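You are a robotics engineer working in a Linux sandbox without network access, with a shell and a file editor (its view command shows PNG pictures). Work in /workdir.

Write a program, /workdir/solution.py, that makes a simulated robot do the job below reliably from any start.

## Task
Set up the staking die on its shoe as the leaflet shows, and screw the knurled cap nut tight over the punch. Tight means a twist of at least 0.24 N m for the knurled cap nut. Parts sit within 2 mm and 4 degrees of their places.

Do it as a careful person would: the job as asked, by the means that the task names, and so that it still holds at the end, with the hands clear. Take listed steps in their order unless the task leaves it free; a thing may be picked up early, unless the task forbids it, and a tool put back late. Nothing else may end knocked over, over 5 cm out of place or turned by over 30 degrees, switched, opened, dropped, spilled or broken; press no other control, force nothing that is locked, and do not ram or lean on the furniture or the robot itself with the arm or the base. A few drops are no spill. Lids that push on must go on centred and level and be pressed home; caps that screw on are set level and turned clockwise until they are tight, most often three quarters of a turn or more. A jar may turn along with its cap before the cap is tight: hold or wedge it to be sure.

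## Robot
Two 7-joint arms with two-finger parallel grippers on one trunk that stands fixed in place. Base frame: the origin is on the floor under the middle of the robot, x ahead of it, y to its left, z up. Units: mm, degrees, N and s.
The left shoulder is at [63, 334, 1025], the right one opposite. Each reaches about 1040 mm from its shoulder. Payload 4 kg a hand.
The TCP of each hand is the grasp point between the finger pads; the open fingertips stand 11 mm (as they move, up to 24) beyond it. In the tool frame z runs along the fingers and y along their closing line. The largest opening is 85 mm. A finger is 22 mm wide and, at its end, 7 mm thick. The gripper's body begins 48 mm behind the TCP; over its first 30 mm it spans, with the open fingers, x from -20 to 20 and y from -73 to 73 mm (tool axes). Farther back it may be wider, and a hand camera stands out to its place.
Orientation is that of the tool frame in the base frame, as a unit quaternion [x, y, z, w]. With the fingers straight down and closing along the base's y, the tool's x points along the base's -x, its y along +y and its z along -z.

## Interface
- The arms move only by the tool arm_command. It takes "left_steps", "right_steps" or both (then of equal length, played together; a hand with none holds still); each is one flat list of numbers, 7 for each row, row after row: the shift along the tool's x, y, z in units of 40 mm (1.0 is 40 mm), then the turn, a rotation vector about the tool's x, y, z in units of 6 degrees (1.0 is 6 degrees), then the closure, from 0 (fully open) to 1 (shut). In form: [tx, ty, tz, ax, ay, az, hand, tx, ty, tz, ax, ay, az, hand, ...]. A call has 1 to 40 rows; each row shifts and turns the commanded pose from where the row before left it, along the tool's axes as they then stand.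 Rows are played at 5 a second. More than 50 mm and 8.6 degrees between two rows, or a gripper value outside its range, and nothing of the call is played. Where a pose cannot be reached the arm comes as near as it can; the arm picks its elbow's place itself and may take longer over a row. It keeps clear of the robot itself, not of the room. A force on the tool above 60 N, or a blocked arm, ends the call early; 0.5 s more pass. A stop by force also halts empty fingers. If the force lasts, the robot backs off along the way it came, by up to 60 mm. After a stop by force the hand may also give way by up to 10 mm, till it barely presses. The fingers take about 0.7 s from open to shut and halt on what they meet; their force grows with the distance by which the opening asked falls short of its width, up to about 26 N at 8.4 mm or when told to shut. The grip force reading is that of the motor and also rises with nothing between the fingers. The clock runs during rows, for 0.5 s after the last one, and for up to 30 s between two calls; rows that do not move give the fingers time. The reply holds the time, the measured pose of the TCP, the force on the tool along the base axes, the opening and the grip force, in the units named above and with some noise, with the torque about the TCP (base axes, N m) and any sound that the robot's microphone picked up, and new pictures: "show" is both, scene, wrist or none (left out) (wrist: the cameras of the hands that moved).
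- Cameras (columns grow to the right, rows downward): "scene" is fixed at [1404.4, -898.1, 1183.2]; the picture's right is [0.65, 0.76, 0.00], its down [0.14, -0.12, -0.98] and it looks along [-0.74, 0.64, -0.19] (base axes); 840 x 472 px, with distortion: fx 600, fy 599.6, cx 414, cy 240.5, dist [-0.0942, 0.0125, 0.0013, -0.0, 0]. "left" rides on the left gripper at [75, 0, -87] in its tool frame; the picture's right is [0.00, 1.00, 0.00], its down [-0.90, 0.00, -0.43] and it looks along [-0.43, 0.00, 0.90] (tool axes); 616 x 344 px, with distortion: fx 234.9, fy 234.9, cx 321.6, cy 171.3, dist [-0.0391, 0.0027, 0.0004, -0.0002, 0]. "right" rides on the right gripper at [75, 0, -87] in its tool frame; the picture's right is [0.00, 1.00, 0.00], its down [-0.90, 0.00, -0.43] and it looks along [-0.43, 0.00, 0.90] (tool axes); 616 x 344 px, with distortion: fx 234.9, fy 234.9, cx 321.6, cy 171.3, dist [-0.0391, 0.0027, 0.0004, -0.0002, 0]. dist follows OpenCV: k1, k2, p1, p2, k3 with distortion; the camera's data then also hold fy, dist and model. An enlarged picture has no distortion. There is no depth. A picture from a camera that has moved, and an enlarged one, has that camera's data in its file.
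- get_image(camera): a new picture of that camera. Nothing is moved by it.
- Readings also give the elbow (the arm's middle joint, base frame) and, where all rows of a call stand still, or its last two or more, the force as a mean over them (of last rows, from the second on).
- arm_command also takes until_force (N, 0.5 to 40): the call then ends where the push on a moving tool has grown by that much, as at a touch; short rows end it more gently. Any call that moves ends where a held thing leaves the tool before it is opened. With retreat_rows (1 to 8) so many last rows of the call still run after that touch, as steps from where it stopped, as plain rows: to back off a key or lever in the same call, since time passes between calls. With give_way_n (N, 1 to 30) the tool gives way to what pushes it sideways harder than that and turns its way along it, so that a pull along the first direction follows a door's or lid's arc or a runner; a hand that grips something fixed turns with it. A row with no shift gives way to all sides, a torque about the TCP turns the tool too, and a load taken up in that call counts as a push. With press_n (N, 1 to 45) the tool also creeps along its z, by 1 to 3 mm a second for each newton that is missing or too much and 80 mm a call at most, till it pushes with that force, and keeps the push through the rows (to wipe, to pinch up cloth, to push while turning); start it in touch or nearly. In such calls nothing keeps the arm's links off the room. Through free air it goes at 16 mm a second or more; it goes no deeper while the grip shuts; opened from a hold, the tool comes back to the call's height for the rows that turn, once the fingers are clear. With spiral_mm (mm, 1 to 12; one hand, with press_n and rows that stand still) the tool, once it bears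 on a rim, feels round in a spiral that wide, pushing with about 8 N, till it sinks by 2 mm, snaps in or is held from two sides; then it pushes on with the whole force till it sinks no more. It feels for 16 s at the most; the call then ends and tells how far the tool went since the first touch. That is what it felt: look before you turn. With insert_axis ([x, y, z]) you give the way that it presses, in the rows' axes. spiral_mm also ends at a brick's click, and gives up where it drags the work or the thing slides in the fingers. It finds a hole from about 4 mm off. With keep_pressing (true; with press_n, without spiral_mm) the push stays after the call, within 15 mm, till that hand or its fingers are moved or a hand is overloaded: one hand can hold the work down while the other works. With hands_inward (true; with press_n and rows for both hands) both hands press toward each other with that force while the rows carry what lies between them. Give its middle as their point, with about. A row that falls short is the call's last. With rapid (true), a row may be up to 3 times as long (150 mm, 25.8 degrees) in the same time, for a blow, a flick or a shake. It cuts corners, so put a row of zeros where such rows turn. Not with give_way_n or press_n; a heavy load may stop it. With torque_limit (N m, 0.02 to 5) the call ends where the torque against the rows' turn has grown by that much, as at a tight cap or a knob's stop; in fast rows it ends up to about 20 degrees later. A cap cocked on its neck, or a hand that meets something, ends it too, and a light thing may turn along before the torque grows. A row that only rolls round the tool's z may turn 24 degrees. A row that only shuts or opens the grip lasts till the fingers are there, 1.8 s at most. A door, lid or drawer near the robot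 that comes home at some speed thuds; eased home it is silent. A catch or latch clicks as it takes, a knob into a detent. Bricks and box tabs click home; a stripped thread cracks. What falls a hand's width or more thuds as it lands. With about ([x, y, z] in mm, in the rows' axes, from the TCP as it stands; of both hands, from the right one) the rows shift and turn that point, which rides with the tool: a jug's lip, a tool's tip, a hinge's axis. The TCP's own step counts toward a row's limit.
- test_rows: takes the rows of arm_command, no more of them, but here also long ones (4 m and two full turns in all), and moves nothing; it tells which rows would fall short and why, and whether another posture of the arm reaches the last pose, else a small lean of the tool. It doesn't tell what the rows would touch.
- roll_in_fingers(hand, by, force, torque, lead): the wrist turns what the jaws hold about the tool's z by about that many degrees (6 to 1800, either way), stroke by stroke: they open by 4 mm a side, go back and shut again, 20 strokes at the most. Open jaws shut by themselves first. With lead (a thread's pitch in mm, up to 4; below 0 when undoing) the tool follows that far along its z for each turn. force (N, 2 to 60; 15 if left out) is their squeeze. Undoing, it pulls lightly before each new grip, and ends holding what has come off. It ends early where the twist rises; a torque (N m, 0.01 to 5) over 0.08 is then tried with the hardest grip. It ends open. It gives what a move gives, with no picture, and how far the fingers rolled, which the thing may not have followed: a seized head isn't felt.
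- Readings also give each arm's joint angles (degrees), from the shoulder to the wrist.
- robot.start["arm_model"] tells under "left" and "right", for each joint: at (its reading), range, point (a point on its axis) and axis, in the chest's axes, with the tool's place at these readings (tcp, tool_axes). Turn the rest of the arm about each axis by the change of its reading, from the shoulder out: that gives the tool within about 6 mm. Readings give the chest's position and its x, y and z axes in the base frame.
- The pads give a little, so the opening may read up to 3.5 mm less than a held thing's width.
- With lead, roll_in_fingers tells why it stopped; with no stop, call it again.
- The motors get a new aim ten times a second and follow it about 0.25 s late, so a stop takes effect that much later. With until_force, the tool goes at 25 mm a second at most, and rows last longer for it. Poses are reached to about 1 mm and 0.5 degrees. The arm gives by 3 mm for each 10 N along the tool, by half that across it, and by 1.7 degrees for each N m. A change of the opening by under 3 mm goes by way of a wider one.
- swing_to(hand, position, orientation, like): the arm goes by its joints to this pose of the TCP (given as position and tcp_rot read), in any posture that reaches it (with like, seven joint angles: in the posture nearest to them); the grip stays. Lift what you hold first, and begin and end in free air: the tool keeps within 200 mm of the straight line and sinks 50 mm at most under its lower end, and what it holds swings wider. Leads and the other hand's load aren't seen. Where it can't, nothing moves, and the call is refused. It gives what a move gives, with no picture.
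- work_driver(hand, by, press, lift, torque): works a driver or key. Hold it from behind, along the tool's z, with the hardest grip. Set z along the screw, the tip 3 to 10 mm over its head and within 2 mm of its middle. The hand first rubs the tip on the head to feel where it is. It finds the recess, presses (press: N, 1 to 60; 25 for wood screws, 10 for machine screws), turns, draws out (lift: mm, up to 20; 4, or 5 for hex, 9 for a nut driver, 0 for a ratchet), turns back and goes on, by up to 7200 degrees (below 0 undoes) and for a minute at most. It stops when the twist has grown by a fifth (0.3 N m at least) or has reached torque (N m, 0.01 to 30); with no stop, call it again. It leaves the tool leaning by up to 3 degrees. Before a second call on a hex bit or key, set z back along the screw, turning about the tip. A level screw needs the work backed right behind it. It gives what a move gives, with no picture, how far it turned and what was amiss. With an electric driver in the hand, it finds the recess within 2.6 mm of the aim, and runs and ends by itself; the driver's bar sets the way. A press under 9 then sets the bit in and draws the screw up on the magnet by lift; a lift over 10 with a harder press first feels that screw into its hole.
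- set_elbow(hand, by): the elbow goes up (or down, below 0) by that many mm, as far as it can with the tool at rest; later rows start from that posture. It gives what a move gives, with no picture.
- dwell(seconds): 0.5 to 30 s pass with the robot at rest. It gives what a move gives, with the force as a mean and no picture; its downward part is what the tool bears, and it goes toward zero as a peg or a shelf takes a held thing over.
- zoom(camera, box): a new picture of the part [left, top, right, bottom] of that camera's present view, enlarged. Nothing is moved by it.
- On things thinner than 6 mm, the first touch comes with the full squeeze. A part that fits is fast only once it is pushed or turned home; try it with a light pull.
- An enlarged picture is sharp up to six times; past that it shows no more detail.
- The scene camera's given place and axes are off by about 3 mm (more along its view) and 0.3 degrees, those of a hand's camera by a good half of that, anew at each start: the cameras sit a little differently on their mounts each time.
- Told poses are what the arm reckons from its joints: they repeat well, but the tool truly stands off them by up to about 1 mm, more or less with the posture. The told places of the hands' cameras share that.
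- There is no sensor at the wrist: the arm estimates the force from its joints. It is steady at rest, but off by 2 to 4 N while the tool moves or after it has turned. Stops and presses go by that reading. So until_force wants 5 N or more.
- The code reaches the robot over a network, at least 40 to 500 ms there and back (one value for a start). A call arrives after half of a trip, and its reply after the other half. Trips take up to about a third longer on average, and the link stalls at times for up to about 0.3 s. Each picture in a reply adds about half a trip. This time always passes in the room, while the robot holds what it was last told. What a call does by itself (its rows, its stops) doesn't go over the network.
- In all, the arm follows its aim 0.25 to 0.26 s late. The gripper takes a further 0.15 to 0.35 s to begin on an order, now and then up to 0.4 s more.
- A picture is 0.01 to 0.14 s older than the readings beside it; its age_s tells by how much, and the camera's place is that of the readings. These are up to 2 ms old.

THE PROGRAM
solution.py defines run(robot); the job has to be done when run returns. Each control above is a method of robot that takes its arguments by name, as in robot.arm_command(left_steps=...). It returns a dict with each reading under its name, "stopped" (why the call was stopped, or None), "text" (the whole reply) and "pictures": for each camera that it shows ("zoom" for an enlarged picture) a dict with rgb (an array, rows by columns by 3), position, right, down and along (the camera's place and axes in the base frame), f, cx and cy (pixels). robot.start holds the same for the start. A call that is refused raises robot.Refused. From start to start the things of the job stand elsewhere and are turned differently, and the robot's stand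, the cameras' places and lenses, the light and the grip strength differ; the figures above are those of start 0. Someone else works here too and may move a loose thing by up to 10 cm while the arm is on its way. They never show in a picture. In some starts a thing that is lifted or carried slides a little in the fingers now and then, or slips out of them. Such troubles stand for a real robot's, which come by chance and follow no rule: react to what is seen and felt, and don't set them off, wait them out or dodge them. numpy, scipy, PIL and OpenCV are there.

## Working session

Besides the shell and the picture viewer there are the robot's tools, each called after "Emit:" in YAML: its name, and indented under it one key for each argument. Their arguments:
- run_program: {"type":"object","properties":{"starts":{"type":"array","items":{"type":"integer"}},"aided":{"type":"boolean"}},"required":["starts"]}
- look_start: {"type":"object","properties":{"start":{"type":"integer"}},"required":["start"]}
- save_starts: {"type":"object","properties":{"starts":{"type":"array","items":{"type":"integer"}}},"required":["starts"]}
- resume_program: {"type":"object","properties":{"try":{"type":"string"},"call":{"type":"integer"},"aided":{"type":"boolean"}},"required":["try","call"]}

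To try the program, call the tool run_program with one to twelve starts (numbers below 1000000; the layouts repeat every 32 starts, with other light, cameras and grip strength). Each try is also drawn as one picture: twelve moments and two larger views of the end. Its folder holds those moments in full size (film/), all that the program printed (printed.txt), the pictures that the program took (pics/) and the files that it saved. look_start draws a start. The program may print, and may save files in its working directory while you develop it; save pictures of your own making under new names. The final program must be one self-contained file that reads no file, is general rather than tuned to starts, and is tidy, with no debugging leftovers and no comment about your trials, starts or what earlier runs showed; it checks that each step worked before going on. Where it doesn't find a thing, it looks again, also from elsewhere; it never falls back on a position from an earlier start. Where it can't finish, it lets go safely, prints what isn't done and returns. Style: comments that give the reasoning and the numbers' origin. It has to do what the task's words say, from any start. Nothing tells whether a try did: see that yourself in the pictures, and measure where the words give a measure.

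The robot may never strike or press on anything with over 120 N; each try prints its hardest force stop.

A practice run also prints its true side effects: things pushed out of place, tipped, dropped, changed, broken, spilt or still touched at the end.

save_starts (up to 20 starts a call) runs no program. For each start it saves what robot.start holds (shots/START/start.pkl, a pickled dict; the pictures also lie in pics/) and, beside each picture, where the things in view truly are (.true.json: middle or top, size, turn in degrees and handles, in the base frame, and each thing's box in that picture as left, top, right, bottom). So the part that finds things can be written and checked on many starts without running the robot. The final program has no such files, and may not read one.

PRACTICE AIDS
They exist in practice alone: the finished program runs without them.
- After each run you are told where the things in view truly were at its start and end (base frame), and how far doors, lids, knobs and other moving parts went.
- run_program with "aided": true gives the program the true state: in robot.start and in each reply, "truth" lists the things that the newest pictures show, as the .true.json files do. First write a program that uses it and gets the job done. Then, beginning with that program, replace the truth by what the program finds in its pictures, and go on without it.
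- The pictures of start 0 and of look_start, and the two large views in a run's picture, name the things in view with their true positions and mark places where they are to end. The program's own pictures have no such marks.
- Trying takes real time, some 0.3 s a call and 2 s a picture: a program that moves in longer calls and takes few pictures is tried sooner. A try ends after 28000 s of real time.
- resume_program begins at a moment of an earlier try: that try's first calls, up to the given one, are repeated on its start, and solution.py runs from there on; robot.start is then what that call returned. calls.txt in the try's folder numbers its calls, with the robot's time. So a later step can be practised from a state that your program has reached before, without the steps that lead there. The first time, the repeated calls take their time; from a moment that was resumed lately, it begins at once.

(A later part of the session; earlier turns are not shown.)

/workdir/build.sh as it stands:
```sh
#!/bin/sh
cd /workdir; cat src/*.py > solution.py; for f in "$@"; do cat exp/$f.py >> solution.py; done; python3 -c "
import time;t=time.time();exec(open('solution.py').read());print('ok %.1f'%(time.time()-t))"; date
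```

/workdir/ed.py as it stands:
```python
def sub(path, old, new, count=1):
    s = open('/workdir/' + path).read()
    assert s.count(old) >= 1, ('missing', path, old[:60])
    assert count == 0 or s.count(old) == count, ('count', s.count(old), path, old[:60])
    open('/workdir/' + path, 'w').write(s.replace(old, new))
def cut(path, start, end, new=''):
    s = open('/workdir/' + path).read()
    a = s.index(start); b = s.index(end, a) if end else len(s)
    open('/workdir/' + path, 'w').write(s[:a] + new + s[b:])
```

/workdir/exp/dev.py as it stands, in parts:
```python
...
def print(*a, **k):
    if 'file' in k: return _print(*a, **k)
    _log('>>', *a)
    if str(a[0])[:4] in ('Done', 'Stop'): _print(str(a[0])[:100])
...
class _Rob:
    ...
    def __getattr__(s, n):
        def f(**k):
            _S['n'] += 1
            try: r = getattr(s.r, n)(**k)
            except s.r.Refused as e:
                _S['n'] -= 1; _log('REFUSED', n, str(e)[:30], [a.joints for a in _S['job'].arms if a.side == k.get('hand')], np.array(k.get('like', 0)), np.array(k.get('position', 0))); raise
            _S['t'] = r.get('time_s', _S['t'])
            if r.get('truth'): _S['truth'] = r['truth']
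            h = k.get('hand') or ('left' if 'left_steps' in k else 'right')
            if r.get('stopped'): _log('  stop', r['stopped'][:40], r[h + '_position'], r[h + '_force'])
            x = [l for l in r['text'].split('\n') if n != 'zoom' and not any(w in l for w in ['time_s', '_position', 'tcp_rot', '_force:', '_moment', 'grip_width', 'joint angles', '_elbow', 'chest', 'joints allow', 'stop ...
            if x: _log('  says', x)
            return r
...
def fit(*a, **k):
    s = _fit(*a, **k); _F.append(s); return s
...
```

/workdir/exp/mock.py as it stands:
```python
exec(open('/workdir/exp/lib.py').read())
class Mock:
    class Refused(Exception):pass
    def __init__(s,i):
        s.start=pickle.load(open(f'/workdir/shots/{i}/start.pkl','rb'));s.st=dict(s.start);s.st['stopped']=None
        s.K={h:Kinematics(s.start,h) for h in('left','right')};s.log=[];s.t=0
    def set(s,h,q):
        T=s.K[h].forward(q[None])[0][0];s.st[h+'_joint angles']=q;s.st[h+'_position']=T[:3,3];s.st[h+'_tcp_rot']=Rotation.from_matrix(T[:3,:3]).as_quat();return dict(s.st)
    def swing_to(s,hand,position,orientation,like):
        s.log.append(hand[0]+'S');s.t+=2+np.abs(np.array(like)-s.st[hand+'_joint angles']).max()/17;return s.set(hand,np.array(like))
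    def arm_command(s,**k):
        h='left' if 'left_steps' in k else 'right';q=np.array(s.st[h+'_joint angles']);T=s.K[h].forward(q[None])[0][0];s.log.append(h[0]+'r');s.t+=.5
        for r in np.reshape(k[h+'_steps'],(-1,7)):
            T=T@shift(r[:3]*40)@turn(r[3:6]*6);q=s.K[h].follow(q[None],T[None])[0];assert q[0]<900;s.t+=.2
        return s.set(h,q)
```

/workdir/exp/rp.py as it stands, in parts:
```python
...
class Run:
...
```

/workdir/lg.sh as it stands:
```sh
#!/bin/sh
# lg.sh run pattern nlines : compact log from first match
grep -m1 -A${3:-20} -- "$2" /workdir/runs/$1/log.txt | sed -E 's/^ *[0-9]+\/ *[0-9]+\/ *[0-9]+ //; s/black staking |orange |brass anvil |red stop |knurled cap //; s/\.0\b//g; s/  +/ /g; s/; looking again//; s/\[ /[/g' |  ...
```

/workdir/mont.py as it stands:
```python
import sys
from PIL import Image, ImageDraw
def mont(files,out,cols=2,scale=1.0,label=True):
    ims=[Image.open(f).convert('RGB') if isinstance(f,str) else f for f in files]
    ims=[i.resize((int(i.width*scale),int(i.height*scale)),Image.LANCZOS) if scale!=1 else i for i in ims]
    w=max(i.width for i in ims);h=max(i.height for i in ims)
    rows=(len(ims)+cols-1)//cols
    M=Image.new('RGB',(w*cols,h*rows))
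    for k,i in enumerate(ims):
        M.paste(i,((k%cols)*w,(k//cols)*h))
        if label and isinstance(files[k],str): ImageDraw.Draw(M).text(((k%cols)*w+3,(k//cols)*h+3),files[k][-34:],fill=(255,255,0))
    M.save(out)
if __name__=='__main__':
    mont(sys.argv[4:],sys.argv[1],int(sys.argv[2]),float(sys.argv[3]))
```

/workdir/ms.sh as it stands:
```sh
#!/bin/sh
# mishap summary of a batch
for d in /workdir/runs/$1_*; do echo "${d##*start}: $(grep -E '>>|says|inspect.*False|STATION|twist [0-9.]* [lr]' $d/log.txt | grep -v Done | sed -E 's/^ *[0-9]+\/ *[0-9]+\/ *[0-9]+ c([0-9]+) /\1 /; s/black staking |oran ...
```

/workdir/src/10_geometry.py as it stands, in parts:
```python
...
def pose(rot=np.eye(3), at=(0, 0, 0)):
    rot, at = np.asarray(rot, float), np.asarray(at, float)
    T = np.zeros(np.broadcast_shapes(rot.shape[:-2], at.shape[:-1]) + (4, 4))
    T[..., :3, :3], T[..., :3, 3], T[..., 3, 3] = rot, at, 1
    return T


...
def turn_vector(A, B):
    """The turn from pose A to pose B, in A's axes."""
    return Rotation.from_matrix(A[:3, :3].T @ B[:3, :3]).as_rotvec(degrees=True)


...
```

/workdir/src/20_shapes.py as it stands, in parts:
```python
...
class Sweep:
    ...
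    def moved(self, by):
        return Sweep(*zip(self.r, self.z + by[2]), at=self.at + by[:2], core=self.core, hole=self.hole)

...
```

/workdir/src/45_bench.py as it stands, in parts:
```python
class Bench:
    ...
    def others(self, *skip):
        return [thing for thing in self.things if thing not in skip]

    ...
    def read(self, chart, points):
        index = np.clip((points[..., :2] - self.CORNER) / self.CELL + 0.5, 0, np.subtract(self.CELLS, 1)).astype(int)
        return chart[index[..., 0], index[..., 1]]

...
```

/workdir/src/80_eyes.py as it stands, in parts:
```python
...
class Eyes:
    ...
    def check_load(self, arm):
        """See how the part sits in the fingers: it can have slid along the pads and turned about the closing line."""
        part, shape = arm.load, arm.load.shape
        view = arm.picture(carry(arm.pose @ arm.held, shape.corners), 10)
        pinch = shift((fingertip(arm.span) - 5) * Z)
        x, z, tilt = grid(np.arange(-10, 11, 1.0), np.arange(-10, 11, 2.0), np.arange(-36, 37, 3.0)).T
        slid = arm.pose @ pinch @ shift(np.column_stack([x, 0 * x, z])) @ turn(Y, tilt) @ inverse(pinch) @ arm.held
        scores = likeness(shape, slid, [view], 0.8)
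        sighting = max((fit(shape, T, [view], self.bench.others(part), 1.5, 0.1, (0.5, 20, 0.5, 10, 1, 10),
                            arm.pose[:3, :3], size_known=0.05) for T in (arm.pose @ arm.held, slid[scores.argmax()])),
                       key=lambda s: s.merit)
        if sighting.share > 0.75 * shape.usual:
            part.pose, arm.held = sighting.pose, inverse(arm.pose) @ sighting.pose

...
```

Emit:
resume_program:
  try: "032_start398"
  call: 109
  aided: true

```text
start 398: the program ran to its end; ended at 1098 s after 517 calls; force stops 0; side effects: none; picture: runs/033_start398/film.png
truly, at the start (base frame, mm): brass anvil bush middle [671.0, 188.0, 752.0], turned 126.0 degrees; orange nest plate middle [496.0, -105.0, 758.0], turned 163.0 degrees; punch plate middle [500.0, 152.0, 763.0], turned 13.0 degrees; black staking punch middle [710.0, -95.0, 753.0], turned -98.0 degrees; red stop collar middle [462.0, 69.0, 766.0], turned -174.0 degrees; red stop collar middle [635.0, -108.0, 760.0], turned -108.0 degrees; knurled cap nut middle [752.0, 194.0, 752.0], turned 158.0 degrees; leaflet middle [667.0, 336.0, 873.0], turned -1.0 degrees
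truly, at the end (base frame, mm): brass anvil bush middle [615.0, 55.0, 760.0], turned 105.0 degrees; orange nest plate middle [615.0, 55.0, 768.0], turned 0.0 degrees; punch plate middle [615.0, 55.0, 814.0], turned 0.0 degrees; red stop collar middle [553.0, 55.0, 780.0], turned -170.0 degrees; red stop collar middle [677.0, 55.0, 780.0], turned -84.0 degrees; knurled cap nut middle [615.0, 55.0, 830.0], turned 109.0 degrees
Done: the die is set up, and the cap nut is home and stands a twist of 0.38 N m.
```

```bash
cd /workdir && ./lg.sh 033_start398 inspect 40 130| grep -v drift; ./ms.sh 033
```

```text
c9 inspect nest plate True [548.8 -33.4 747.8] y169 t179.8 0.78/864 0.78/864 [([548, -33, 748], 180)]
c9 NUDGE nest plate
c14 creep short 1 [-0.3 -1.4 0.4]
c15 creep short 1 [-0.4 2.3 -1.3]
c17 >> nest plate: it was hemmed in and has been pushed aside
c27 inspect nest plate False [548.8 -33.4 747.8] y169 t179.8 0.24/121 0.20/82 [([583, -56, 748], 180)]
c33 add nest plate [584.2 -55.8 748.1] y150 t179.7 0.63/642 0.63/642
c43 inspect nest plate True [583.7 -56.1 747.9] y150 t179.7 0.72/779 0.72/779 [([583, -56, 748], 180)]
c43 plan left cost 7 w56 lean 45 th 135 STATION [560. -64. 783.1] y-135 t90
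c51 creep short 1 [-1.6 -0.4 0. ]
c52 took 56 last look 0.51/256
c59 load shift [0. 0. 0.] turn [0. 0. 0.] [559.4 -64.2 813.9] y-135 t89.9 0.49/224 0.49/224 [([560, -65, 815], 90)]
c62 creep short 1.2 [1.3 0.5 0.6]
c75 inspect nest plate True [560.7 -63.8 783.1] y-135 t90.2 0.47/468 0.47/468 [([561, -64, 783], 90)]
c75 plan left cost 6.5 w56 lean 75 th 15 
c83 creep short 0.6 [-1.7 -0.3 -1.1]
c84 took 56 last look 0.58/370
c86 >> nest plate: it slipped out of the fingers
c96 add nest plate [615.7 -46.3 748.2] y-145 t0.4 0.72/920 0.71/916
c104 inspect nest plate True [615.4 -46.5 747.8] y35 t0.1 0.78/1034 0.78/1032 [([615, -46, 748], 0)]
c104 plan left cost 2.4 w56 lean 0 th 0 
c110 creep short 0.8 [-1.4 -0.2 1.1]
c111 took 56 last look 0.72/484
c115 load shift [0.1 0.1 -0.2] turn [0.4 0.1 -0.1] [615.6 54.8 787.6] y0 t0.3 0.64/386 0.64/386 [([615, 55, 788], 0)]
c118 creep short 1.7 [-1. 1.5 1.6]
c129 inspect nest plate True [615.9 54.6 768.3] y180 t0.2 0.78/947 0.78/945 [([615, 55, 768], 0)]
c137 inspect collar True [635.4 -108. 760.1] y-37 t180 0.61/426 0.60/421 [([462, 69, 766], 0), ([635, -108, 760], 0)]
c137 plan left cost 0.4 w28 lean 8 th 173 
c143 creep short 0.6 [0.1 2.1 2.7]
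c144 took 27.5 last look 0.56/214
c148 load shift [-0.1 0.1 0.4] turn [-0.3 -0.1 -0. ] [678.7 53.9 859.8] y-12 t179.6 0.58/185 0.58/185 [([462, 69, 766], 0), ([678,
c151 creep short 1.3 [0.5 -0.2 3.3]
c162 inspect collar True [677.5 55.3 780.5] y110 t0 0.68/392 0.68/391 [([462, 69, 766], 0), ([677, 55, 780], 0)]
c170 inspect collar True [462.6 68.7 766.1] y29 t0 0.73/521 0.73/521 [([462, 69, 766], 0), ([677, 55, 780], 0)]
398: 17 nest: it was hemmed in and has been pushed aside;27 no nest;43 ST;86 nest: slip;214   says ['heard: thud'];214 plate: slip;2x 263 no punch;505 twist 0.38 left [20.0];
```

```bash
cd /workdir && python3 - <<'E'
from ed import *
cut('src/80_eyes.py','        sighting = max((fit(shape, T, [view]','        if sighting.share > 0.75','''        kept, moved = (fit(shape, T, [view], self.bench.others(part), 1.5, 0.1, (0.5, 20, 0.5, 10, 1, 10),
                           arm.pose[:3, :3], size_known=0.05) for T in (part.pose, slid[scores.argmax()]))
        sighting = moved if moved.merit > 1.1 * kept.merit else kept
''')
E
./build.sh dev
```

```text
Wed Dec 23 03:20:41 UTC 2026
```

Emit:
run_program:
  starts: [408,409,410,411,412,413,414,415,416,417,418,420]
  aided: true

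```text
start 408: the program ran to its end; ended at 888 s after 483 calls; force stops 0; side effects: none; picture: runs/034_start408/film.png
truly, at the start (base frame, mm): brass anvil bush middle [741.0, 12.0, 752.0], turned 118.0 degrees; orange nest plate middle [568.0, -71.0, 748.0], turned 124.0 degrees; punch plate middle [332.0, 106.0, 766.0], turned 132.0 degrees; black staking punch middle [681.0, -114.0, 747.0], turned -77.0 degrees; red stop collar middle [454.0, -4.0, 760.0], turned -71.0 degrees; red stop collar middle [745.0, 151.0, 754.0], turned 89.0 degrees; knurled cap nut middle [748.0, -88.0, 752.0], turned -108.0 degrees; leaflet middle [596.0, 348.0, 873.0], turned 3.0 degrees
truly, at the end (base frame, mm): brass anvil bush middle [515.0, 105.0, 760.0], turned 163.0 degrees; orange nest plate middle [515.0, 105.0, 768.0], turned 180.0 degrees; punch plate middle [515.0, 105.0, 814.0], turned -180.0 degrees; black staking punch middle [515.0, 105.0, 807.0], turned -177.0 degrees; red stop collar middle [453.0, 105.0, 780.0], turned -66.0 degrees; red stop collar middle [577.0, 105.0, 780.0], turned -29.0 degrees; knurled cap nut middle [515.0, 105.0, 830.0], turned -127.0 degrees
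Done: the die is set up, and the cap nut is home and stands a twist of 0.36 N m.

start 409: the program ran to its end; ended at 995 s after 498 calls; force stops 0; side effects: none; picture: runs/034_start409/film.png
truly, at the start (base frame, mm): brass anvil bush middle [566.0, 145.0, 752.0], turned -93.0 degrees; orange nest plate middle [322.0, -85.0, 762.0], turned 160.0 degrees; punch plate middle [514.0, -70.0, 754.0], turned -30.0 degrees; black staking punch middle [576.0, 203.0, 747.0], turned 109.0 degrees; red stop collar middle [665.0, -12.0, 774.0], turned -115.0 degrees; red stop collar middle [677.0, -64.0, 774.0], turned 14.0 degrees; knurled cap nut middle [773.0, 149.0, 752.0], turned -166.0 degrees; leaflet middle [491.0, 345.0, 873.0], turned 0.0 degrees
truly, at the end (base frame, mm): brass anvil bush middle [515.0, 55.0, 760.0], turned -103.0 degrees; orange nest plate middle [515.0, 55.0, 768.0], turned 180.0 degrees; punch plate middle [515.0, 55.0, 814.0], turned 0.0 degrees; black staking punch middle [515.0, 55.0, 807.0], turned -146.0 degrees; red stop collar middle [453.0, 55.0, 780.0], turned -52.0 degrees; red stop collar middle [577.0, 56.0, 780.0], turned 4.0 degrees; knurled cap nut middle [515.0, 55.0, 830.0], turned 107.0 degrees; leaflet middle [491.0, 345.0, 873.0], turned 0.0 degrees
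Done: the die is set up, and the cap nut is home and stands a twist of 0.37 N m.

start 410: the program ran to its end; ended at 926 s after 460 calls; force stops 0; side effects: none; picture: runs/034_start410/film.png
truly, at the start (base frame, mm): brass anvil bush middle [796.0, 201.0, 752.0], turned -128.0 degrees; orange nest plate middle [415.0, 174.0, 754.0], turned 178.0 degrees; punch plate middle [406.0, 274.0, 760.0], turned -172.0 degrees; black staking punch middle [648.0, 224.0, 747.0], turned 72.0 degrees; red stop collar middle [498.0, -25.0, 760.0], turned 38.0 degrees; red stop collar middle [556.0, 42.0, 760.0], turned -150.0 degrees; knurled cap nut middle [567.0, 294.0, 752.0], turned 7.0 degrees; leaflet middle [556.0, 470.0, 873.0], turned 0.0 degrees
truly, at the end (base frame, mm): brass anvil bush middle [565.0, 156.0, 760.0], turned -95.0 degrees; orange nest plate middle [565.0, 155.0, 768.0], turned 0.0 degrees; punch plate middle [565.0, 155.0, 814.0], turned 180.0 degrees; black staking punch middle [564.0, 155.0, 807.0], turned 171.0 degrees; red stop collar middle [627.0, 155.0, 780.0], turned 51.0 degrees; red stop collar middle [503.0, 155.0, 780.0], turned -125.0 degrees; knurled cap nut middle [565.0, 155.0, 830.0], turned -33.0 degrees
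Done: the die is set up, and the cap nut is home and stands a twist of 0.46 N m.

start 411: the program ran to its end; ended at 995 s after 493 calls; force stops 0; side effects: none; picture: runs/034_start411/film.png
truly, at the start (base frame, mm): brass anvil bush middle [616.0, -125.0, 753.0], turned -41.0 degrees; orange nest plate middle [329.0, -9.0, 759.0], turned 153.0 degrees; punch plate middle [476.0, 185.0, 763.0], turned 29.0 degrees; black staking punch middle [681.0, -9.0, 747.0], turned -179.0 degrees; red stop collar middle [503.0, -39.0, 760.0], turned -179.0 degrees; red stop collar middle [653.0, 88.0, 760.0], turned 15.0 degrees; knurled cap nut middle [723.0, -192.0, 752.0], turned 80.0 degrees; leaflet middle [801.0, 176.0, 873.0], turned -42.0 degrees
truly, at the end (base frame, mm): brass anvil bush middle [580.0, -7.0, 760.0], turned -40.0 degrees; orange nest plate middle [580.0, -7.0, 768.0], turned 135.0 degrees; punch plate middle [580.0, -7.0, 814.0], turned -45.0 degrees; black staking punch middle [580.0, -7.0, 807.0], turned -162.0 degrees; red stop collar middle [624.0, -51.0, 780.0], turned 154.0 degrees; red stop collar middle [536.0, 37.0, 780.0], turned 16.0 degrees; knurled cap nut middle [580.0, -7.0, 830.0], turned 61.0 degrees
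Done: the die is set up, and the cap nut is home and stands a twist of 0.42 N m.

start 412: the program ran to its end; ended at 1028 s after 528 calls; force stops 0; side effects: none; picture: runs/034_start412/film.png
truly, at the start (base frame, mm): brass anvil bush middle [505.0, 242.0, 752.0], turned 114.0 degrees; orange nest plate middle [315.0, 33.0, 759.0], turned -3.0 degrees; punch plate middle [350.0, 175.0, 768.0], turned 90.0 degrees; black staking punch middle [410.0, 171.0, 747.0], turned 13.0 degrees; red stop collar middle [526.0, 90.0, 760.0], turned 168.0 degrees; red stop collar middle [450.0, 3.0, 760.0], turned -36.0 degrees; knurled cap nut middle [580.0, 18.0, 752.0], turned 59.0 degrees; leaflet middle [479.0, 473.0, 873.0], turned -2.0 degrees
truly, at the end (base frame, mm): brass anvil bush middle [515.0, 155.0, 760.0], turned 97.0 degrees; orange nest plate middle [515.0, 155.0, 768.0], turned 0.0 degrees; punch plate middle [515.0, 155.0, 814.0], turned 0.0 degrees; black staking punch middle [515.0, 155.0, 807.0], turned -141.0 degrees; red stop collar middle [453.0, 155.0, 780.0], turned 157.0 degrees; red stop collar middle [577.0, 155.0, 780.0], turned 73.0 degrees; knurled cap nut middle [515.0, 155.0, 830.0], turned 22.0 degrees; leaflet middle [479.0, 473.0, 873.0], turned -2.0 degrees
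Done: the die is set up, and the cap nut is home and stands a twist of 0.52 N m.

start 413: the program ran to its end; ended at 1021 s after 530 calls; force stops 0; side effects: none; picture: runs/034_start413/film.png
truly, at the start (base frame, mm): brass anvil bush middle [548.0, -74.0, 752.0], turned -115.0 degrees; orange nest plate middle [414.0, -112.0, 759.0], turned -104.0 degrees; punch plate middle [445.0, 96.0, 765.0], turned -122.0 degrees; black staking punch middle [657.0, -44.0, 747.0], turned -33.0 degrees; red stop collar middle [539.0, -170.0, 760.0], turned -12.0 degrees; red stop collar middle [821.0, -121.0, 760.0], turned -149.0 degrees; knurled cap nut middle [781.0, -34.0, 752.0], turned 50.0 degrees; leaflet middle [631.0, 332.0, 873.0], turned -11.0 degrees
truly, at the end (base frame, mm): brass anvil bush middle [565.0, 55.0, 760.0], turned -37.0 degrees; orange nest plate middle [565.0, 55.0, 768.0], turned 0.0 degrees; punch plate middle [565.0, 55.0, 814.0], turned 180.0 degrees; black staking punch middle [566.0, 55.0, 807.0], turned -179.0 degrees; red stop collar middle [503.0, 55.0, 780.0], turned 19.0 degrees; red stop collar middle [627.0, 55.0, 780.0], turned -153.0 degrees; knurled cap nut middle [565.0, 55.0, 830.0], turned 1.0 degrees
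Done: the die is set up, and the cap nut is home and stands a twist of 0.58 N m.

start 414: the program ran to its end; ended at 859 s after 445 calls; force stops 0; side effects: none; picture: runs/034_start414/film.png
truly, at the start (base frame, mm): brass anvil bush middle [808.0, 81.0, 752.0], turned 134.0 degrees; orange nest plate middle [548.0, -93.0, 748.0], turned 90.0 degrees; punch plate middle [433.0, 34.0, 765.0], turned -102.0 degrees; black staking punch middle [479.0, 166.0, 747.0], turned 58.0 degrees; red stop collar middle [461.0, -119.0, 760.0], turned -166.0 degrees; red stop collar middle [719.0, 208.0, 754.0], turned -179.0 degrees; knurled cap nut middle [574.0, 166.0, 752.0], turned -111.0 degrees; leaflet middle [592.0, 371.0, 873.0], turned 2.0 degrees
truly, at the end (base frame, mm): brass anvil bush middle [565.0, 56.0, 760.0], turned -177.0 degrees; orange nest plate middle [565.0, 55.0, 768.0], turned 180.0 degrees; punch plate middle [565.0, 55.0, 814.0], turned 0.0 degrees; black staking punch middle [565.0, 55.0, 807.0], turned 167.0 degrees; red stop collar middle [503.0, 55.0, 780.0], turned -159.0 degrees; red stop collar middle [627.0, 55.0, 780.0], turned -88.0 degrees; knurled cap nut middle [565.0, 55.0, 830.0], turned -140.0 degrees
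Done: the die is set up, and the cap nut is home and stands a twist of 0.36 N m.

start 415: the program ran to its end; ended at 937 s after 435 calls; force stops 0; side effects: none; picture: runs/034_start415/film.png
truly, at the start (base frame, mm): brass anvil bush middle [862.0, 120.0, 752.0], turned 13.0 degrees; orange nest plate middle [437.0, -138.0, 757.0], turned 73.0 degrees; punch plate middle [494.0, 126.0, 765.0], turned -139.0 degrees; black staking punch middle [709.0, 179.0, 747.0], turned 133.0 degrees; red stop collar middle [732.0, -148.0, 760.0], turned 29.0 degrees; red stop collar middle [519.0, -91.0, 760.0], turned 4.0 degrees; knurled cap nut middle [593.0, -105.0, 752.0], turned -147.0 degrees; leaflet middle [680.0, 352.0, 873.0], turned 6.0 degrees
truly, at the end (base frame, mm): brass anvil bush middle [615.0, 55.0, 760.0], turned 54.0 degrees; orange nest plate middle [615.0, 55.0, 768.0], turned -180.0 degrees; punch plate middle [615.0, 55.0, 814.0], turned 180.0 degrees; black staking punch middle [615.0, 55.0, 807.0], turned 151.0 degrees; red stop collar middle [553.0, 55.0, 780.0], turned 53.0 degrees; red stop collar middle [677.0, 55.0, 780.0], turned 22.0 degrees; knurled cap nut middle [615.0, 55.0, 830.0], turned -179.0 degrees
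Done: the die is set up, and the cap nut is home and stands a twist of 0.45 N m.

start 416: the program ran to its end; ended at 1135 s after 512 calls; force stops 0; side effects: none; picture: runs/034_start416/film.png
truly, at the start (base frame, mm): brass anvil bush middle [549.0, 259.0, 752.0], turned -163.0 degrees; orange nest plate middle [321.0, -37.0, 755.0], turned -13.0 degrees; punch plate middle [333.0, 151.0, 768.0], turned 45.0 degrees; black staking punch middle [613.0, 56.0, 747.0], turned -178.0 degrees; red stop collar middle [533.0, -15.0, 760.0], turned 144.0 degrees; red stop collar middle [449.0, 228.0, 760.0], turned -69.0 degrees; knurled cap nut middle [441.0, 291.0, 752.0], turned 42.0 degrees; leaflet middle [490.0, 457.0, 873.0], turned 2.0 degrees
truly, at the end (base frame, mm): brass anvil bush middle [515.0, 156.0, 760.0], turned 149.0 degrees; orange nest plate middle [515.0, 155.0, 768.0], turned 0.0 degrees; punch plate middle [515.0, 155.0, 814.0], turned 0.0 degrees; black staking punch middle [515.0, 155.0, 807.0], turned -151.0 degrees; red stop collar middle [577.0, 155.0, 780.0], turned 151.0 degrees; red stop collar middle [453.0, 155.0, 780.0], turned -91.0 degrees; knurled cap nut middle [515.0, 155.0, 830.0], turned 9.0 degrees; leaflet middle [490.0, 457.0, 873.0], turned 2.0 degrees
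Done: the die is set up, and the cap nut is home and stands a twist of 0.51 N m.

start 417: the program ran to its end; ended at 813 s after 443 calls; force stops 0; side effects: none; picture: runs/034_start417/film.png
truly, at the start (base frame, mm): brass anvil bush middle [511.0, -73.0, 752.0], turned 142.0 degrees; orange nest plate middle [342.0, -50.0, 762.0], turned 103.0 degrees; punch plate middle [399.0, 137.0, 764.0], turned 15.0 degrees; black staking punch middle [578.0, -36.0, 747.0], turned -57.0 degrees; red stop collar middle [576.0, 158.0, 760.0], turned 49.0 degrees; red stop collar middle [604.0, -102.0, 760.0], turned -126.0 degrees; knurled cap nut middle [460.0, -129.0, 752.0], turned -11.0 degrees; leaflet middle [549.0, 330.0, 873.0], turned 6.0 degrees
truly, at the end (base frame, mm): brass anvil bush middle [515.0, 55.0, 760.0], turned 161.0 degrees; orange nest plate middle [515.0, 55.0, 768.0], turned 180.0 degrees; punch plate middle [515.0, 55.0, 814.0], turned 0.0 degrees; black staking punch middle [515.0, 55.0, 807.0], turned -169.0 degrees; red stop collar middle [577.0, 55.0, 780.0], turned 32.0 degrees; red stop collar middle [453.0, 55.0, 780.0], turned -91.0 degrees; knurled cap nut middle [515.0, 55.0, 830.0], turned -12.0 degrees
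Done: the die is set up, and the cap nut is home and stands a twist of 0.38 N m.

start 418: the program ran to its end; ended at 927 s after 470 calls; force stops 0; side effects: none; picture: runs/034_start418/film.png
truly, at the start (base frame, mm): brass anvil bush middle [607.0, -132.0, 752.0], turned 133.0 degrees; orange nest plate middle [400.0, -56.0, 757.0], turned 18.0 degrees; punch plate middle [467.0, 82.0, 768.0], turned 49.0 degrees; black staking punch middle [842.0, 25.0, 747.0], turned -20.0 degrees; red stop collar middle [694.0, -33.0, 754.0], turned 91.0 degrees; red stop collar middle [620.0, -80.0, 760.0], turned -167.0 degrees; knurled cap nut middle [508.0, -38.0, 756.0], turned -156.0 degrees; leaflet middle [622.0, 302.0, 873.0], turned 3.0 degrees
truly, at the end (base frame, mm): brass anvil bush middle [615.0, 55.0, 760.0], turned 173.0 degrees; orange nest plate middle [615.0, 55.0, 768.0], turned 0.0 degrees; punch plate middle [615.0, 55.0, 814.0], turned 0.0 degrees; black staking punch middle [615.0, 55.0, 807.0], turned 177.0 degrees; red stop collar middle [553.0, 55.0, 780.0], turned -42.0 degrees; red stop collar middle [677.0, 55.0, 780.0], turned -160.0 degrees; knurled cap nut middle [615.0, 55.0, 830.0], turned 173.0 degrees
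Done: the die is set up, and the cap nut is home and stands a twist of 0.51 N m.

start 420: the program ran to its end; ended at 767 s after 427 calls; force stops 0; side effects: none; picture: runs/034_start420/film.png
truly, at the start (base frame, mm): brass anvil bush middle [680.0, -10.0, 752.0], turned -138.0 degrees; orange nest plate middle [389.0, 57.0, 752.0], turned -78.0 degrees; punch plate middle [532.0, 261.0, 758.0], turned -26.0 degrees; black staking punch middle [566.0, 57.0, 747.0], turned -131.0 degrees; red stop collar middle [655.0, 55.0, 760.0], turned -100.0 degrees; red stop collar middle [857.0, 72.0, 760.0], turned 27.0 degrees; knurled cap nut middle [808.0, -64.0, 758.0], turned 1.0 degrees; leaflet middle [605.0, 436.0, 873.0], turned 2.0 degrees
truly, at the end (base frame, mm): brass anvil bush middle [615.0, 155.0, 760.0], turned -106.0 degrees; orange nest plate middle [615.0, 155.0, 768.0], turned 0.0 degrees; punch plate middle [615.0, 155.0, 814.0], turned 0.0 degrees; black staking punch middle [615.0, 155.0, 807.0], turned -161.0 degrees; red stop collar middle [677.0, 155.0, 780.0], turned -90.0 degrees; red stop collar middle [553.0, 155.0, 780.0], turned -35.0 degrees; knurled cap nut middle [615.0, 155.0, 830.0], turned -1.0 degrees
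Done: the die is set up, and the cap nut is home and stands a twist of 0.42 N m.
```

```bash
cd /workdir; ./ms.sh 034; python3 exp/st.py 034; grep -h "stop " runs/034*/log.txt | sed -E 's/^.*stop +//; s/[0-9]+//g' | cut -c1-40 | sort | uniq -c; grep -c REFUSED runs/034*/log.txt | cut -d: -f2 | tr '\n' ' '; tail -qn1 runs/034*/log.txt | tr '\n' ' '
```

```text
408: 116 nest: nohold;127 no nest;472 twist 0.36 left [21.0];
409: 110 nest: slip;277 punch: it has slid too far in the fingers;487 twist 0.37 right [22.0];
410: 277 nut: moved;286 no nut;449 twist 0.46 left [26.0];
411: 248 punch: slip;307 nut: slip;483 twist 0.42 right [27.0];
412: 179 collar: slip;189 no collar;278 ST;289 punch: slip;314 punch: it can't be put there as it is held;517 twist 0.52 left [25.0];
413: 79 bush: slip;89 no bush;272   says ['stops so far: 1'];272 plate: stopped in row 2 (left hand): the arm was blocked;100x 273   says ['stops so far: 2'];404   says ['stops so far: 3'];404 nut: stopped in row 1 (left hand): the arm was blocked; ;110x 405   says ['stops so far: 3'];520 twist 0.58 left [-94.0];6x 521   says ['stops so far: 3'];
414: 433 twist 0.36 left [28.0];
415: 423 twist 0.45 left [30.0];
416: 2x 76 bush: slip;110 no bush;300   says ['heard: thud'];300 punch: slip;501 twist 0.51 left [29.0];
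417: 137 no collar;433 twist 0.38 right [24.0];
418: 242 ST;460 twist 0.51 left [33.0];
420: 417 twist 0.42 left [31.0];
brass anvil bush 27 err [1.09 1.94] share [0.54 0.57 0.67] merit [242. 254. 316.]
   bad [(0.05, -29, 'False', '416', '110'), (0.04, -42, 'False', '413', '89')]
   load err mean [0.47 0.26 0.  ] sd [0.68 0.57 0.63] share [0.46 0.59] shift [ 0.    0.1  -0.15] last [0.53 0.61]
orange nest plate 26 err [0.93 2.07] share [0.71 0.72 0.78] merit [877. 914. 972.]
   bad [(0.08, -54, 'False', '408', '127')]
   load err mean [0.13 0.18 0.26] sd [0.6  0.65 0.45] share [0.6  0.64] shift [ 0.25 -0.05 -0.75] last [0.65 0.71]
red stop collar 49 err [0.86 1.98] share [0.54 0.57 0.67] merit [307. 363. 412.]
   bad [(0.12, -3, 'False', '412', '189'), (0.01, -87, 'False', '417', '137')]
   load err mean [-0.02  0.   -0.16] sd [0.76 0.77 0.65] share [0.36 0.59] shift [ 0.   -0.15 -0.15] last [0.4  0.48]
punch plate 24 err [0.94 2.21] share [0.66 0.72 0.79] merit [1007. 1138. 1250.]
   bad []
   load err mean [-0.41  0.21  0.96] sd [0.8  0.7  1.91] share [0.39 0.63] shift [ 0.   -0.25 -0.05] last [0.56 0.69]
black staking punch 30 err [1.07 2.7 ] share [0.51 0.52 0.61] merit [163. 172. 230.]
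   bad []
   load err mean [0.01 0.32 0.04] sd [0.67 0.74 0.59] share [0.4  0.57] shift [ 0.25 -0.1   0.05] last [0.44 0.55]
knurled cap nut 39 err [1.31 2.74] share [0.5  0.51 0.62] merit [251. 258. 333.]
   bad [(0.0, -90, 'False', '410', '286')]
   load err mean [0.38 0.22 0.83] sd [1.04 0.66 0.56] share [0.38 0.47] shift [ 0.3  0.  -0.7] last [0.4 0.5]
      1 collar False [ . -.  .] y- t. ./- ./- [(
      1 collar False [. . .] y- t. ./- ./- [([.,
      1 collar True [ .  -.  .] y- t. ./ ./ [([.
      1 collar True [ . -.  .] y t. ./ ./ [([., 
      3 collar True [ . -.  .] y- t. ./ ./ [([.,
      1 collar True [.   -. .] y- t. ./ ./ [([.,
      1 collar True [.   . .] y t. ./ ./ [([., .
      2 collar True [.   . .] y- t. ./ ./ [([., 
      1 collar True [.  -.  .] y- t. ./ ./ [([.,
      1 collar True [.  -. .] y t. ./ ./ [([., -
      1 collar True [.  -. .] y- t. ./ ./ [([., 
      2 collar True [.  . . ] y- t. ./ ./ [([., 
      1 collar True [.  . .] y t. ./ ./ [([., -.
      4 collar True [.  . .] y t. ./ ./ [([., .,
      3 collar True [.  . .] y- t. ./ ./ [([., -
      7 collar True [.  . .] y- t. ./ ./ [([., .
      4 collar True [. -. .] y t. ./ ./ [([., -.
      1 collar True [. -. .] y t. ./ ./ [([., .,
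      1 collar True [. -. .] y- t. ./ ./ [([., -
      1 collar True [. .  .] y t. ./ ./ [([., .,
      2 collar True [. . . ] y- t. ./ ./ [([., .
      1 collar True [. . .] y t. ./ ./ [([., -.,
      4 collar True [. . .] y t. ./ ./ [([., ., 
      2 collar True [. . .] y- t. ./ ./ [([., -.
      4 collar True [. . .] y- t. ./ ./ [([., .,
      3 collar [ . -.  .] y t. ./ ./
      3 collar [ . -.  .] y- t. ./ ./
      1 collar [.   .  .] y- t. ./ ./
      2 collar [.   . .] y- t. ./ ./
      1 collar [.  -. .] y- t. ./ ./
      1 collar [.  . . ] y t. ./ ./
      1 collar [.  . .] y t. ./ ./
      1 collar [.  . .] y- t. ./ ./
      1 collar [. -.  .] y- t. ./ ./
      2 collar [. -. . ] y- t. ./ ./
      4 collar [. -. .] y t. ./ ./
      1 collar [. -. .] y- t. ./ ./
      2 collar [. .  .] y- t. ./ ./
      2 collar [. . .] y t. ./ ./
      1 collar [. . .] y- t. ./ ./
      1 collar: it slipped out of the fingers; l
      2 stopped (left hand): the held thing left
      3 stopped in row  (left hand): the arm wa 
      3 stopped in row  (left hand): the force  
      1 stopped in row  (left hand): the force [
      1 stopped in row  (left hand): the held  [
      2 stopped in row  (left hand): the held t 
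      1 stopped in row  (right hand): the held [
0 1 0 0 0 0 1 1 0 0 0 0  888/1040/ 99 c483 end  995/1128/103 c497 end  926/1065/114 c460 end  994/1084/ 96 c493 end 1028/1182/142 c528 end 1020/1167/ 99 c530 end  859/1034/ 86 c444 end  937/1092/ 90 c434 end 1134/1205/102 c512 end  813/ 991/ 96 c443 end  927/1061/ 95 c470 end  767/ 999/ 90 c427 end 
```

```bash
cd /workdir && sed -i "s/'joints allow', /'joints allow', 'stops so far', /" exp/dev.py; sed -i '/stops so far/d' runs/034_start413/log.txt; ./lg.sh 034_start413 "c2[0-9][0-9] inspect punch plate" 32 150; echo; ./lg.sh 034_start413 "c404" 14 150; echo; ./lg.sh 034_start408 "inspect orange" 7 140
```

```text
c244 inspect punch plate True [445.8 96.9 764.8] y-122 t10.9 0.74/1159 0.73/1138 [([445, 96, 765], 10)]
c244 plan left cost 3.7 w52 lean 26 th 30 
c251 creep short 1.2 [0.1 -0.3 0.8]
c252 took 52.1 last look 0.56/422
c258 load shift [0. 0. 0.] turn [0. 0. 0.] [565.5 55.1 854.8] y180 t0.1 0.39/229 0.11/-6 [([567, 55, 850], 6)]
c259 drift [-0.8 -0.4 -0.2] [-0.2 0.1 -0. ] 0.34/493
c263 creep short 17.6 [-1.9 1. -3.1]
c266 load shift [0. 0. 0.] turn [0. 0. 0.] [565.1 55.2 834.1] y180 t2 0.44/269 0.27/130 [([566, 55, 831], 6)]
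c267 drift [-0.8 -0.4 -0.3] [-0.2 0. -0. ] 0.34/460
c270 load shift [0. 0. 0.] turn [0. 0. 0.] [564.5 55.5 837.4] y-180 t1.3 0.43/261 0.27/131 [([566, 55, 832], 7)]
c271 drift [-0.8 -0.6 -0.2] [-0.2 0. 0. ] 0.33/452
c272 >> punch plate: stopped in row 2 (left hand): the arm was blocked; the commanded pose is now the measured one
c282 add punch plate [565.6 55.3 813.9] y0 t0.2 0.66/992 0.66/980
c286 drift [-0.5 -0.9 0.1] [0. 0. -0.] 0.29/409
c290 drift [-0.2 0.2 -0.5] [-0.1 0. -0.1] 0.28/395
c290 inspect punch plate True [565.7 55.3 814.8] y0 t0.3 0.78/1172 0.77/1158 [([565, 55, 814], 0)]
c300 inspect punch True [657.8 -43.6 747.2] y-123 t84.3 0.51/218 0.50/209 [([657, -44, 747], 84)]
c300 plan right cost 0.9 w18 lean 2 th 82 
c306 creep short 1.4 [0.5 -0.2 0.5]
c307 took 17.9 last look 0.54/127
c311 load shift [0.6 -0.2 -0.3] turn [0.1 -0.3 -0.7] [565.5 54.8 868.3] y-72 t0.7 0.57/119 0.57/119 [([564, 54, 867], 1)]
c312 drift [0.7 -0.2 0.7] [-0.1 -0.1 0.1] 0.31/450
c314 creep short 0.7 [-0.2 1.1 2.8]
c321 drift [0.6 0. -0.2] [0.2 -0.1 -0. ] 0.47/1134
c325 drift [0.5 -0.2 -0.6] [0.2 0. 0. ] 0.42/900
c325 inspect punch True [565.3 55.5 808.2] y-60 t0.2 0.68/187 0.67/184 [([565, 55, 807], 0)]
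c333 inspect nut True [782.3 -33.9 752.9] y-164 t0.3 0.59/306 0.58/300 [([781, -34, 752], 0)]

c404 >> nut: stopped in row 1 (left hand): the arm was blocked; the commanded pose is now the measured one
c411 drift [-0.1 -0.6 0.1] [-0.3 0. 0. ] 0.36/797
c415 drift [-0.3 0.5 -0.6] [-0.1 0.1 -0. ] 0.40/891
c415 inspect nut True [565.6 55.4 832.2] y174 t0.4 0.63/338 0.62/330 [([565, 55, 831], 0)]
c418 creep short 0.5 [0.8 -1. 0. ]
c457 moments [38 56 50 33 31 27 41 51 63 56]
c470 moments [-1 -5 2 6]
c504 moments [18 25 37 62 45 30 33 42 47 54]
c517 moments [-3 -6 3 -10]
c520 twist 0.58 left [-94]
c525 drift [-0.1 -0.6 0.1] [-0.1 0.1 -0. ] 0.37/836
c529 drift [-0.1 0.3 -0.4] [0. 0. -0.1] 0.40/897
c529 inspect nut True [565.6 55.4 831.1] y174 t0.4 0.63/340 0.63/340 [([565, 55, 830], 0)]
c529 >> Done: the die is set up, and the cap nut is home and stands a twist of 0.58 N m.

c107 inspect nest plate True [568.2 -71.6 747.4] y-56 t0.2 0.73/976 0.73/976 [([568, -71, 748], 0)]
c107 plan right cost 2.4 w56 lean 0 th 0 
c113 creep short 2.3 [-0.5 -0.3 5.8]
c116 >> nest plate: the fingers did not get hold of it
c127 inspect nest plate False [568.2 -72.4 747.5] y-56 t0.2 0.08/-54 0.03/-116 [([559, -9, 748], 0)]
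c133 add nest plate [559.6 -11.2 746.7] y-62 t0.4 0.70/936 0.70/936
c143 inspect nest plate True [559.7 -10.5 747.5] y-62 t0.2 0.81/1000 0.81/1000 [([559, -9, 748], 0)]
c143 plan right cost 2.3 w56 lean 0 th 0 
```

```bash
cd /workdir && grep -E "c(26[0-9]|272|404) +stop" runs/034_start413/log.txt | cut -c14-150; ./lg.sh 034_start413 "c333 plan" 9 140; cat > exp/t14.py <<'E'
exec(open('/workdir/exp/rp.py').read())
R=Run('034_start413')
for n,side,q,T,poses,q1,T1 in R.rows:
    if 395<=n<=404 or 260<=n<=272:print(n,len(poses),poses[-1][:3,3].round(1),(T1-poses[-1])[:3,3].round(1),turn_vector(poses[-1],T1).round(1),q1.round() if n>400 else '')
E
python3 exp/t14.py; sed -n 398,405p runs/034_start413/calls.txt | tr '\n' ';'; python3 mont.py v/m.png 2 1 runs/034_start413/d258_load.jpg runs/034_start413/d270_load.jpg
```

```text
 c261   stop stopped in row 8 (left hand): the force  [537.0, 55.1, 844.1] [-0.4, 0.0, -8.4]
 c262   stop stopped in row 7 (left hand): the force  [536.7, 55.2, 836.8] [-0.4, 0.8, -5.2]
 c263   stop stopped in row 4 (left hand): the force  [536.8, 55.1, 836.7] [-1.9, 1.0, -3.1]
 c272   stop stopped in row 2 (left hand): the arm wa [535.8, 55.3, 843.6] [-0.2, -3.1, -10.6]
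 c404   stop stopped in row 1 (left hand): the arm wa [564.6, 54.2, 846.1] [-0.7, -1.2, -1.2]
c333 plan right cost 1 w36 lean 23 th 22 
c338 creep short 1 [-0.9 -0.1 -0.1]
c339 took 35.7 last look 0.71/167
c343 load shift [-2.1 0.2 6. ] turn [-0. -3.4 -0. ] [566.4 55.8 855.4] y-178 t3.4 0.61/134 0.49/129 [([565, 56, 854], 6)]
c344 drift [0.9 -0.2 -0.2] [0.2 0.1 0. ] 0.35/594
c347 load shift [-0.1 -0. -0.1] turn [-0. 0. -0.] [566.4 55.1 860.7] y-178 t0.2 0.53/141 0.63/139 [([565, 55, 860], 2)]
c348 drift [0.9 -0. -0.4] [0.2 0.1 0. ] 0.35/605
c350 creep short 2.5 [-0.7 -2.1 2.8]
c357 drift [0.8 -0. -0.1] [-0. -0. 0.] 0.39/887
c361 drift [1. -0.2 -0.3] [0.3 -0. -0.1] 0.42/963
260 1 [537.2  55.2 860.6] [ 0.2 -0.3 -0.9] [-0.1  0.1 -0.2] 
261 14 [537.2  55.2 819.1] [-0.2 -0.1 25. ] [ 0.1  0.1 -0.1] 
262 9 [537.2  55.2 819.1] [-0.5 -0.  17.7] [-0.  -0.4 -0. ] 
263 6 [537.2  55.2 819.1] [-0.4 -0.1 17.6] [ 0.1 -0.  -0.1] 
264 3 [537.2  55.2 860.6] [  0.4  -0.1 -19.8] [-0.1  2.   0.2] 
268 2 [537.2  55.2 860.5] [ -0.2  -0.1 -17.2] [-0.2  1.3  0.1] 
272 2 [537.2  55.  860.6] [ -1.4   0.3 -17. ] [-0.1  1.1  0.1] 
395 1 [565.7  55.6 846.4] [-1.4 -3.1  0.1] [0.2 0.3 0.2] 
396 1 [565.7  55.6 846.4] [-1.4 -3.  -0. ] [0.  0.3 0.3] 
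397 1 [565.7  55.6 846.4] [-1.  -2.6 -0.1] [0.  0.5 0. ] 
398 1 [565.7  55.6 846.4] [-1.1 -2.3 -0.1] [-0.   0.2  0.1] 
399 1 [565.7  55.6 846.4] [-1.  -2.1 -0.2] [-0.2 -0.   0.1] 
400 1 [565.7  55.6 846.4] [-1.3 -1.8 -0.1] [-0.2  0.3  0.1] 
401 1 [565.7  55.6 846.4] [-1.2 -1.5 -0. ] [ 0.1  0.3 -0.2] [  7.  55. -46.  73.  39.  68.  60.]
402 1 [565.7  55.6 846.4] [-1.2 -1.4 -0.1] [-0.1  0.5  0.2] [  7.  55. -46.  73.  39.  68.  62.]
403 1 [565.7  55.6 846.4] [-1.2 -1.3 -0.1] [-0.1  0.5 -0.3] [  7.  55. -46.  73.  39.  68.  62.]
404 1 [565.7  55.6 846.4] [-1.1 -1.4 -0.3] [-0.1  0.3 -0.5] [  7.  55. -46.  73.  40.  68.  62.]
398 839.4 s arm_command;399 840.3 s arm_command;400 841.2 s arm_command;401 842.1 s arm_command;402 843.0 s arm_command;403 843.9 s arm_command;404 845.3 s arm_command;405 846.8 s arm_command;
```

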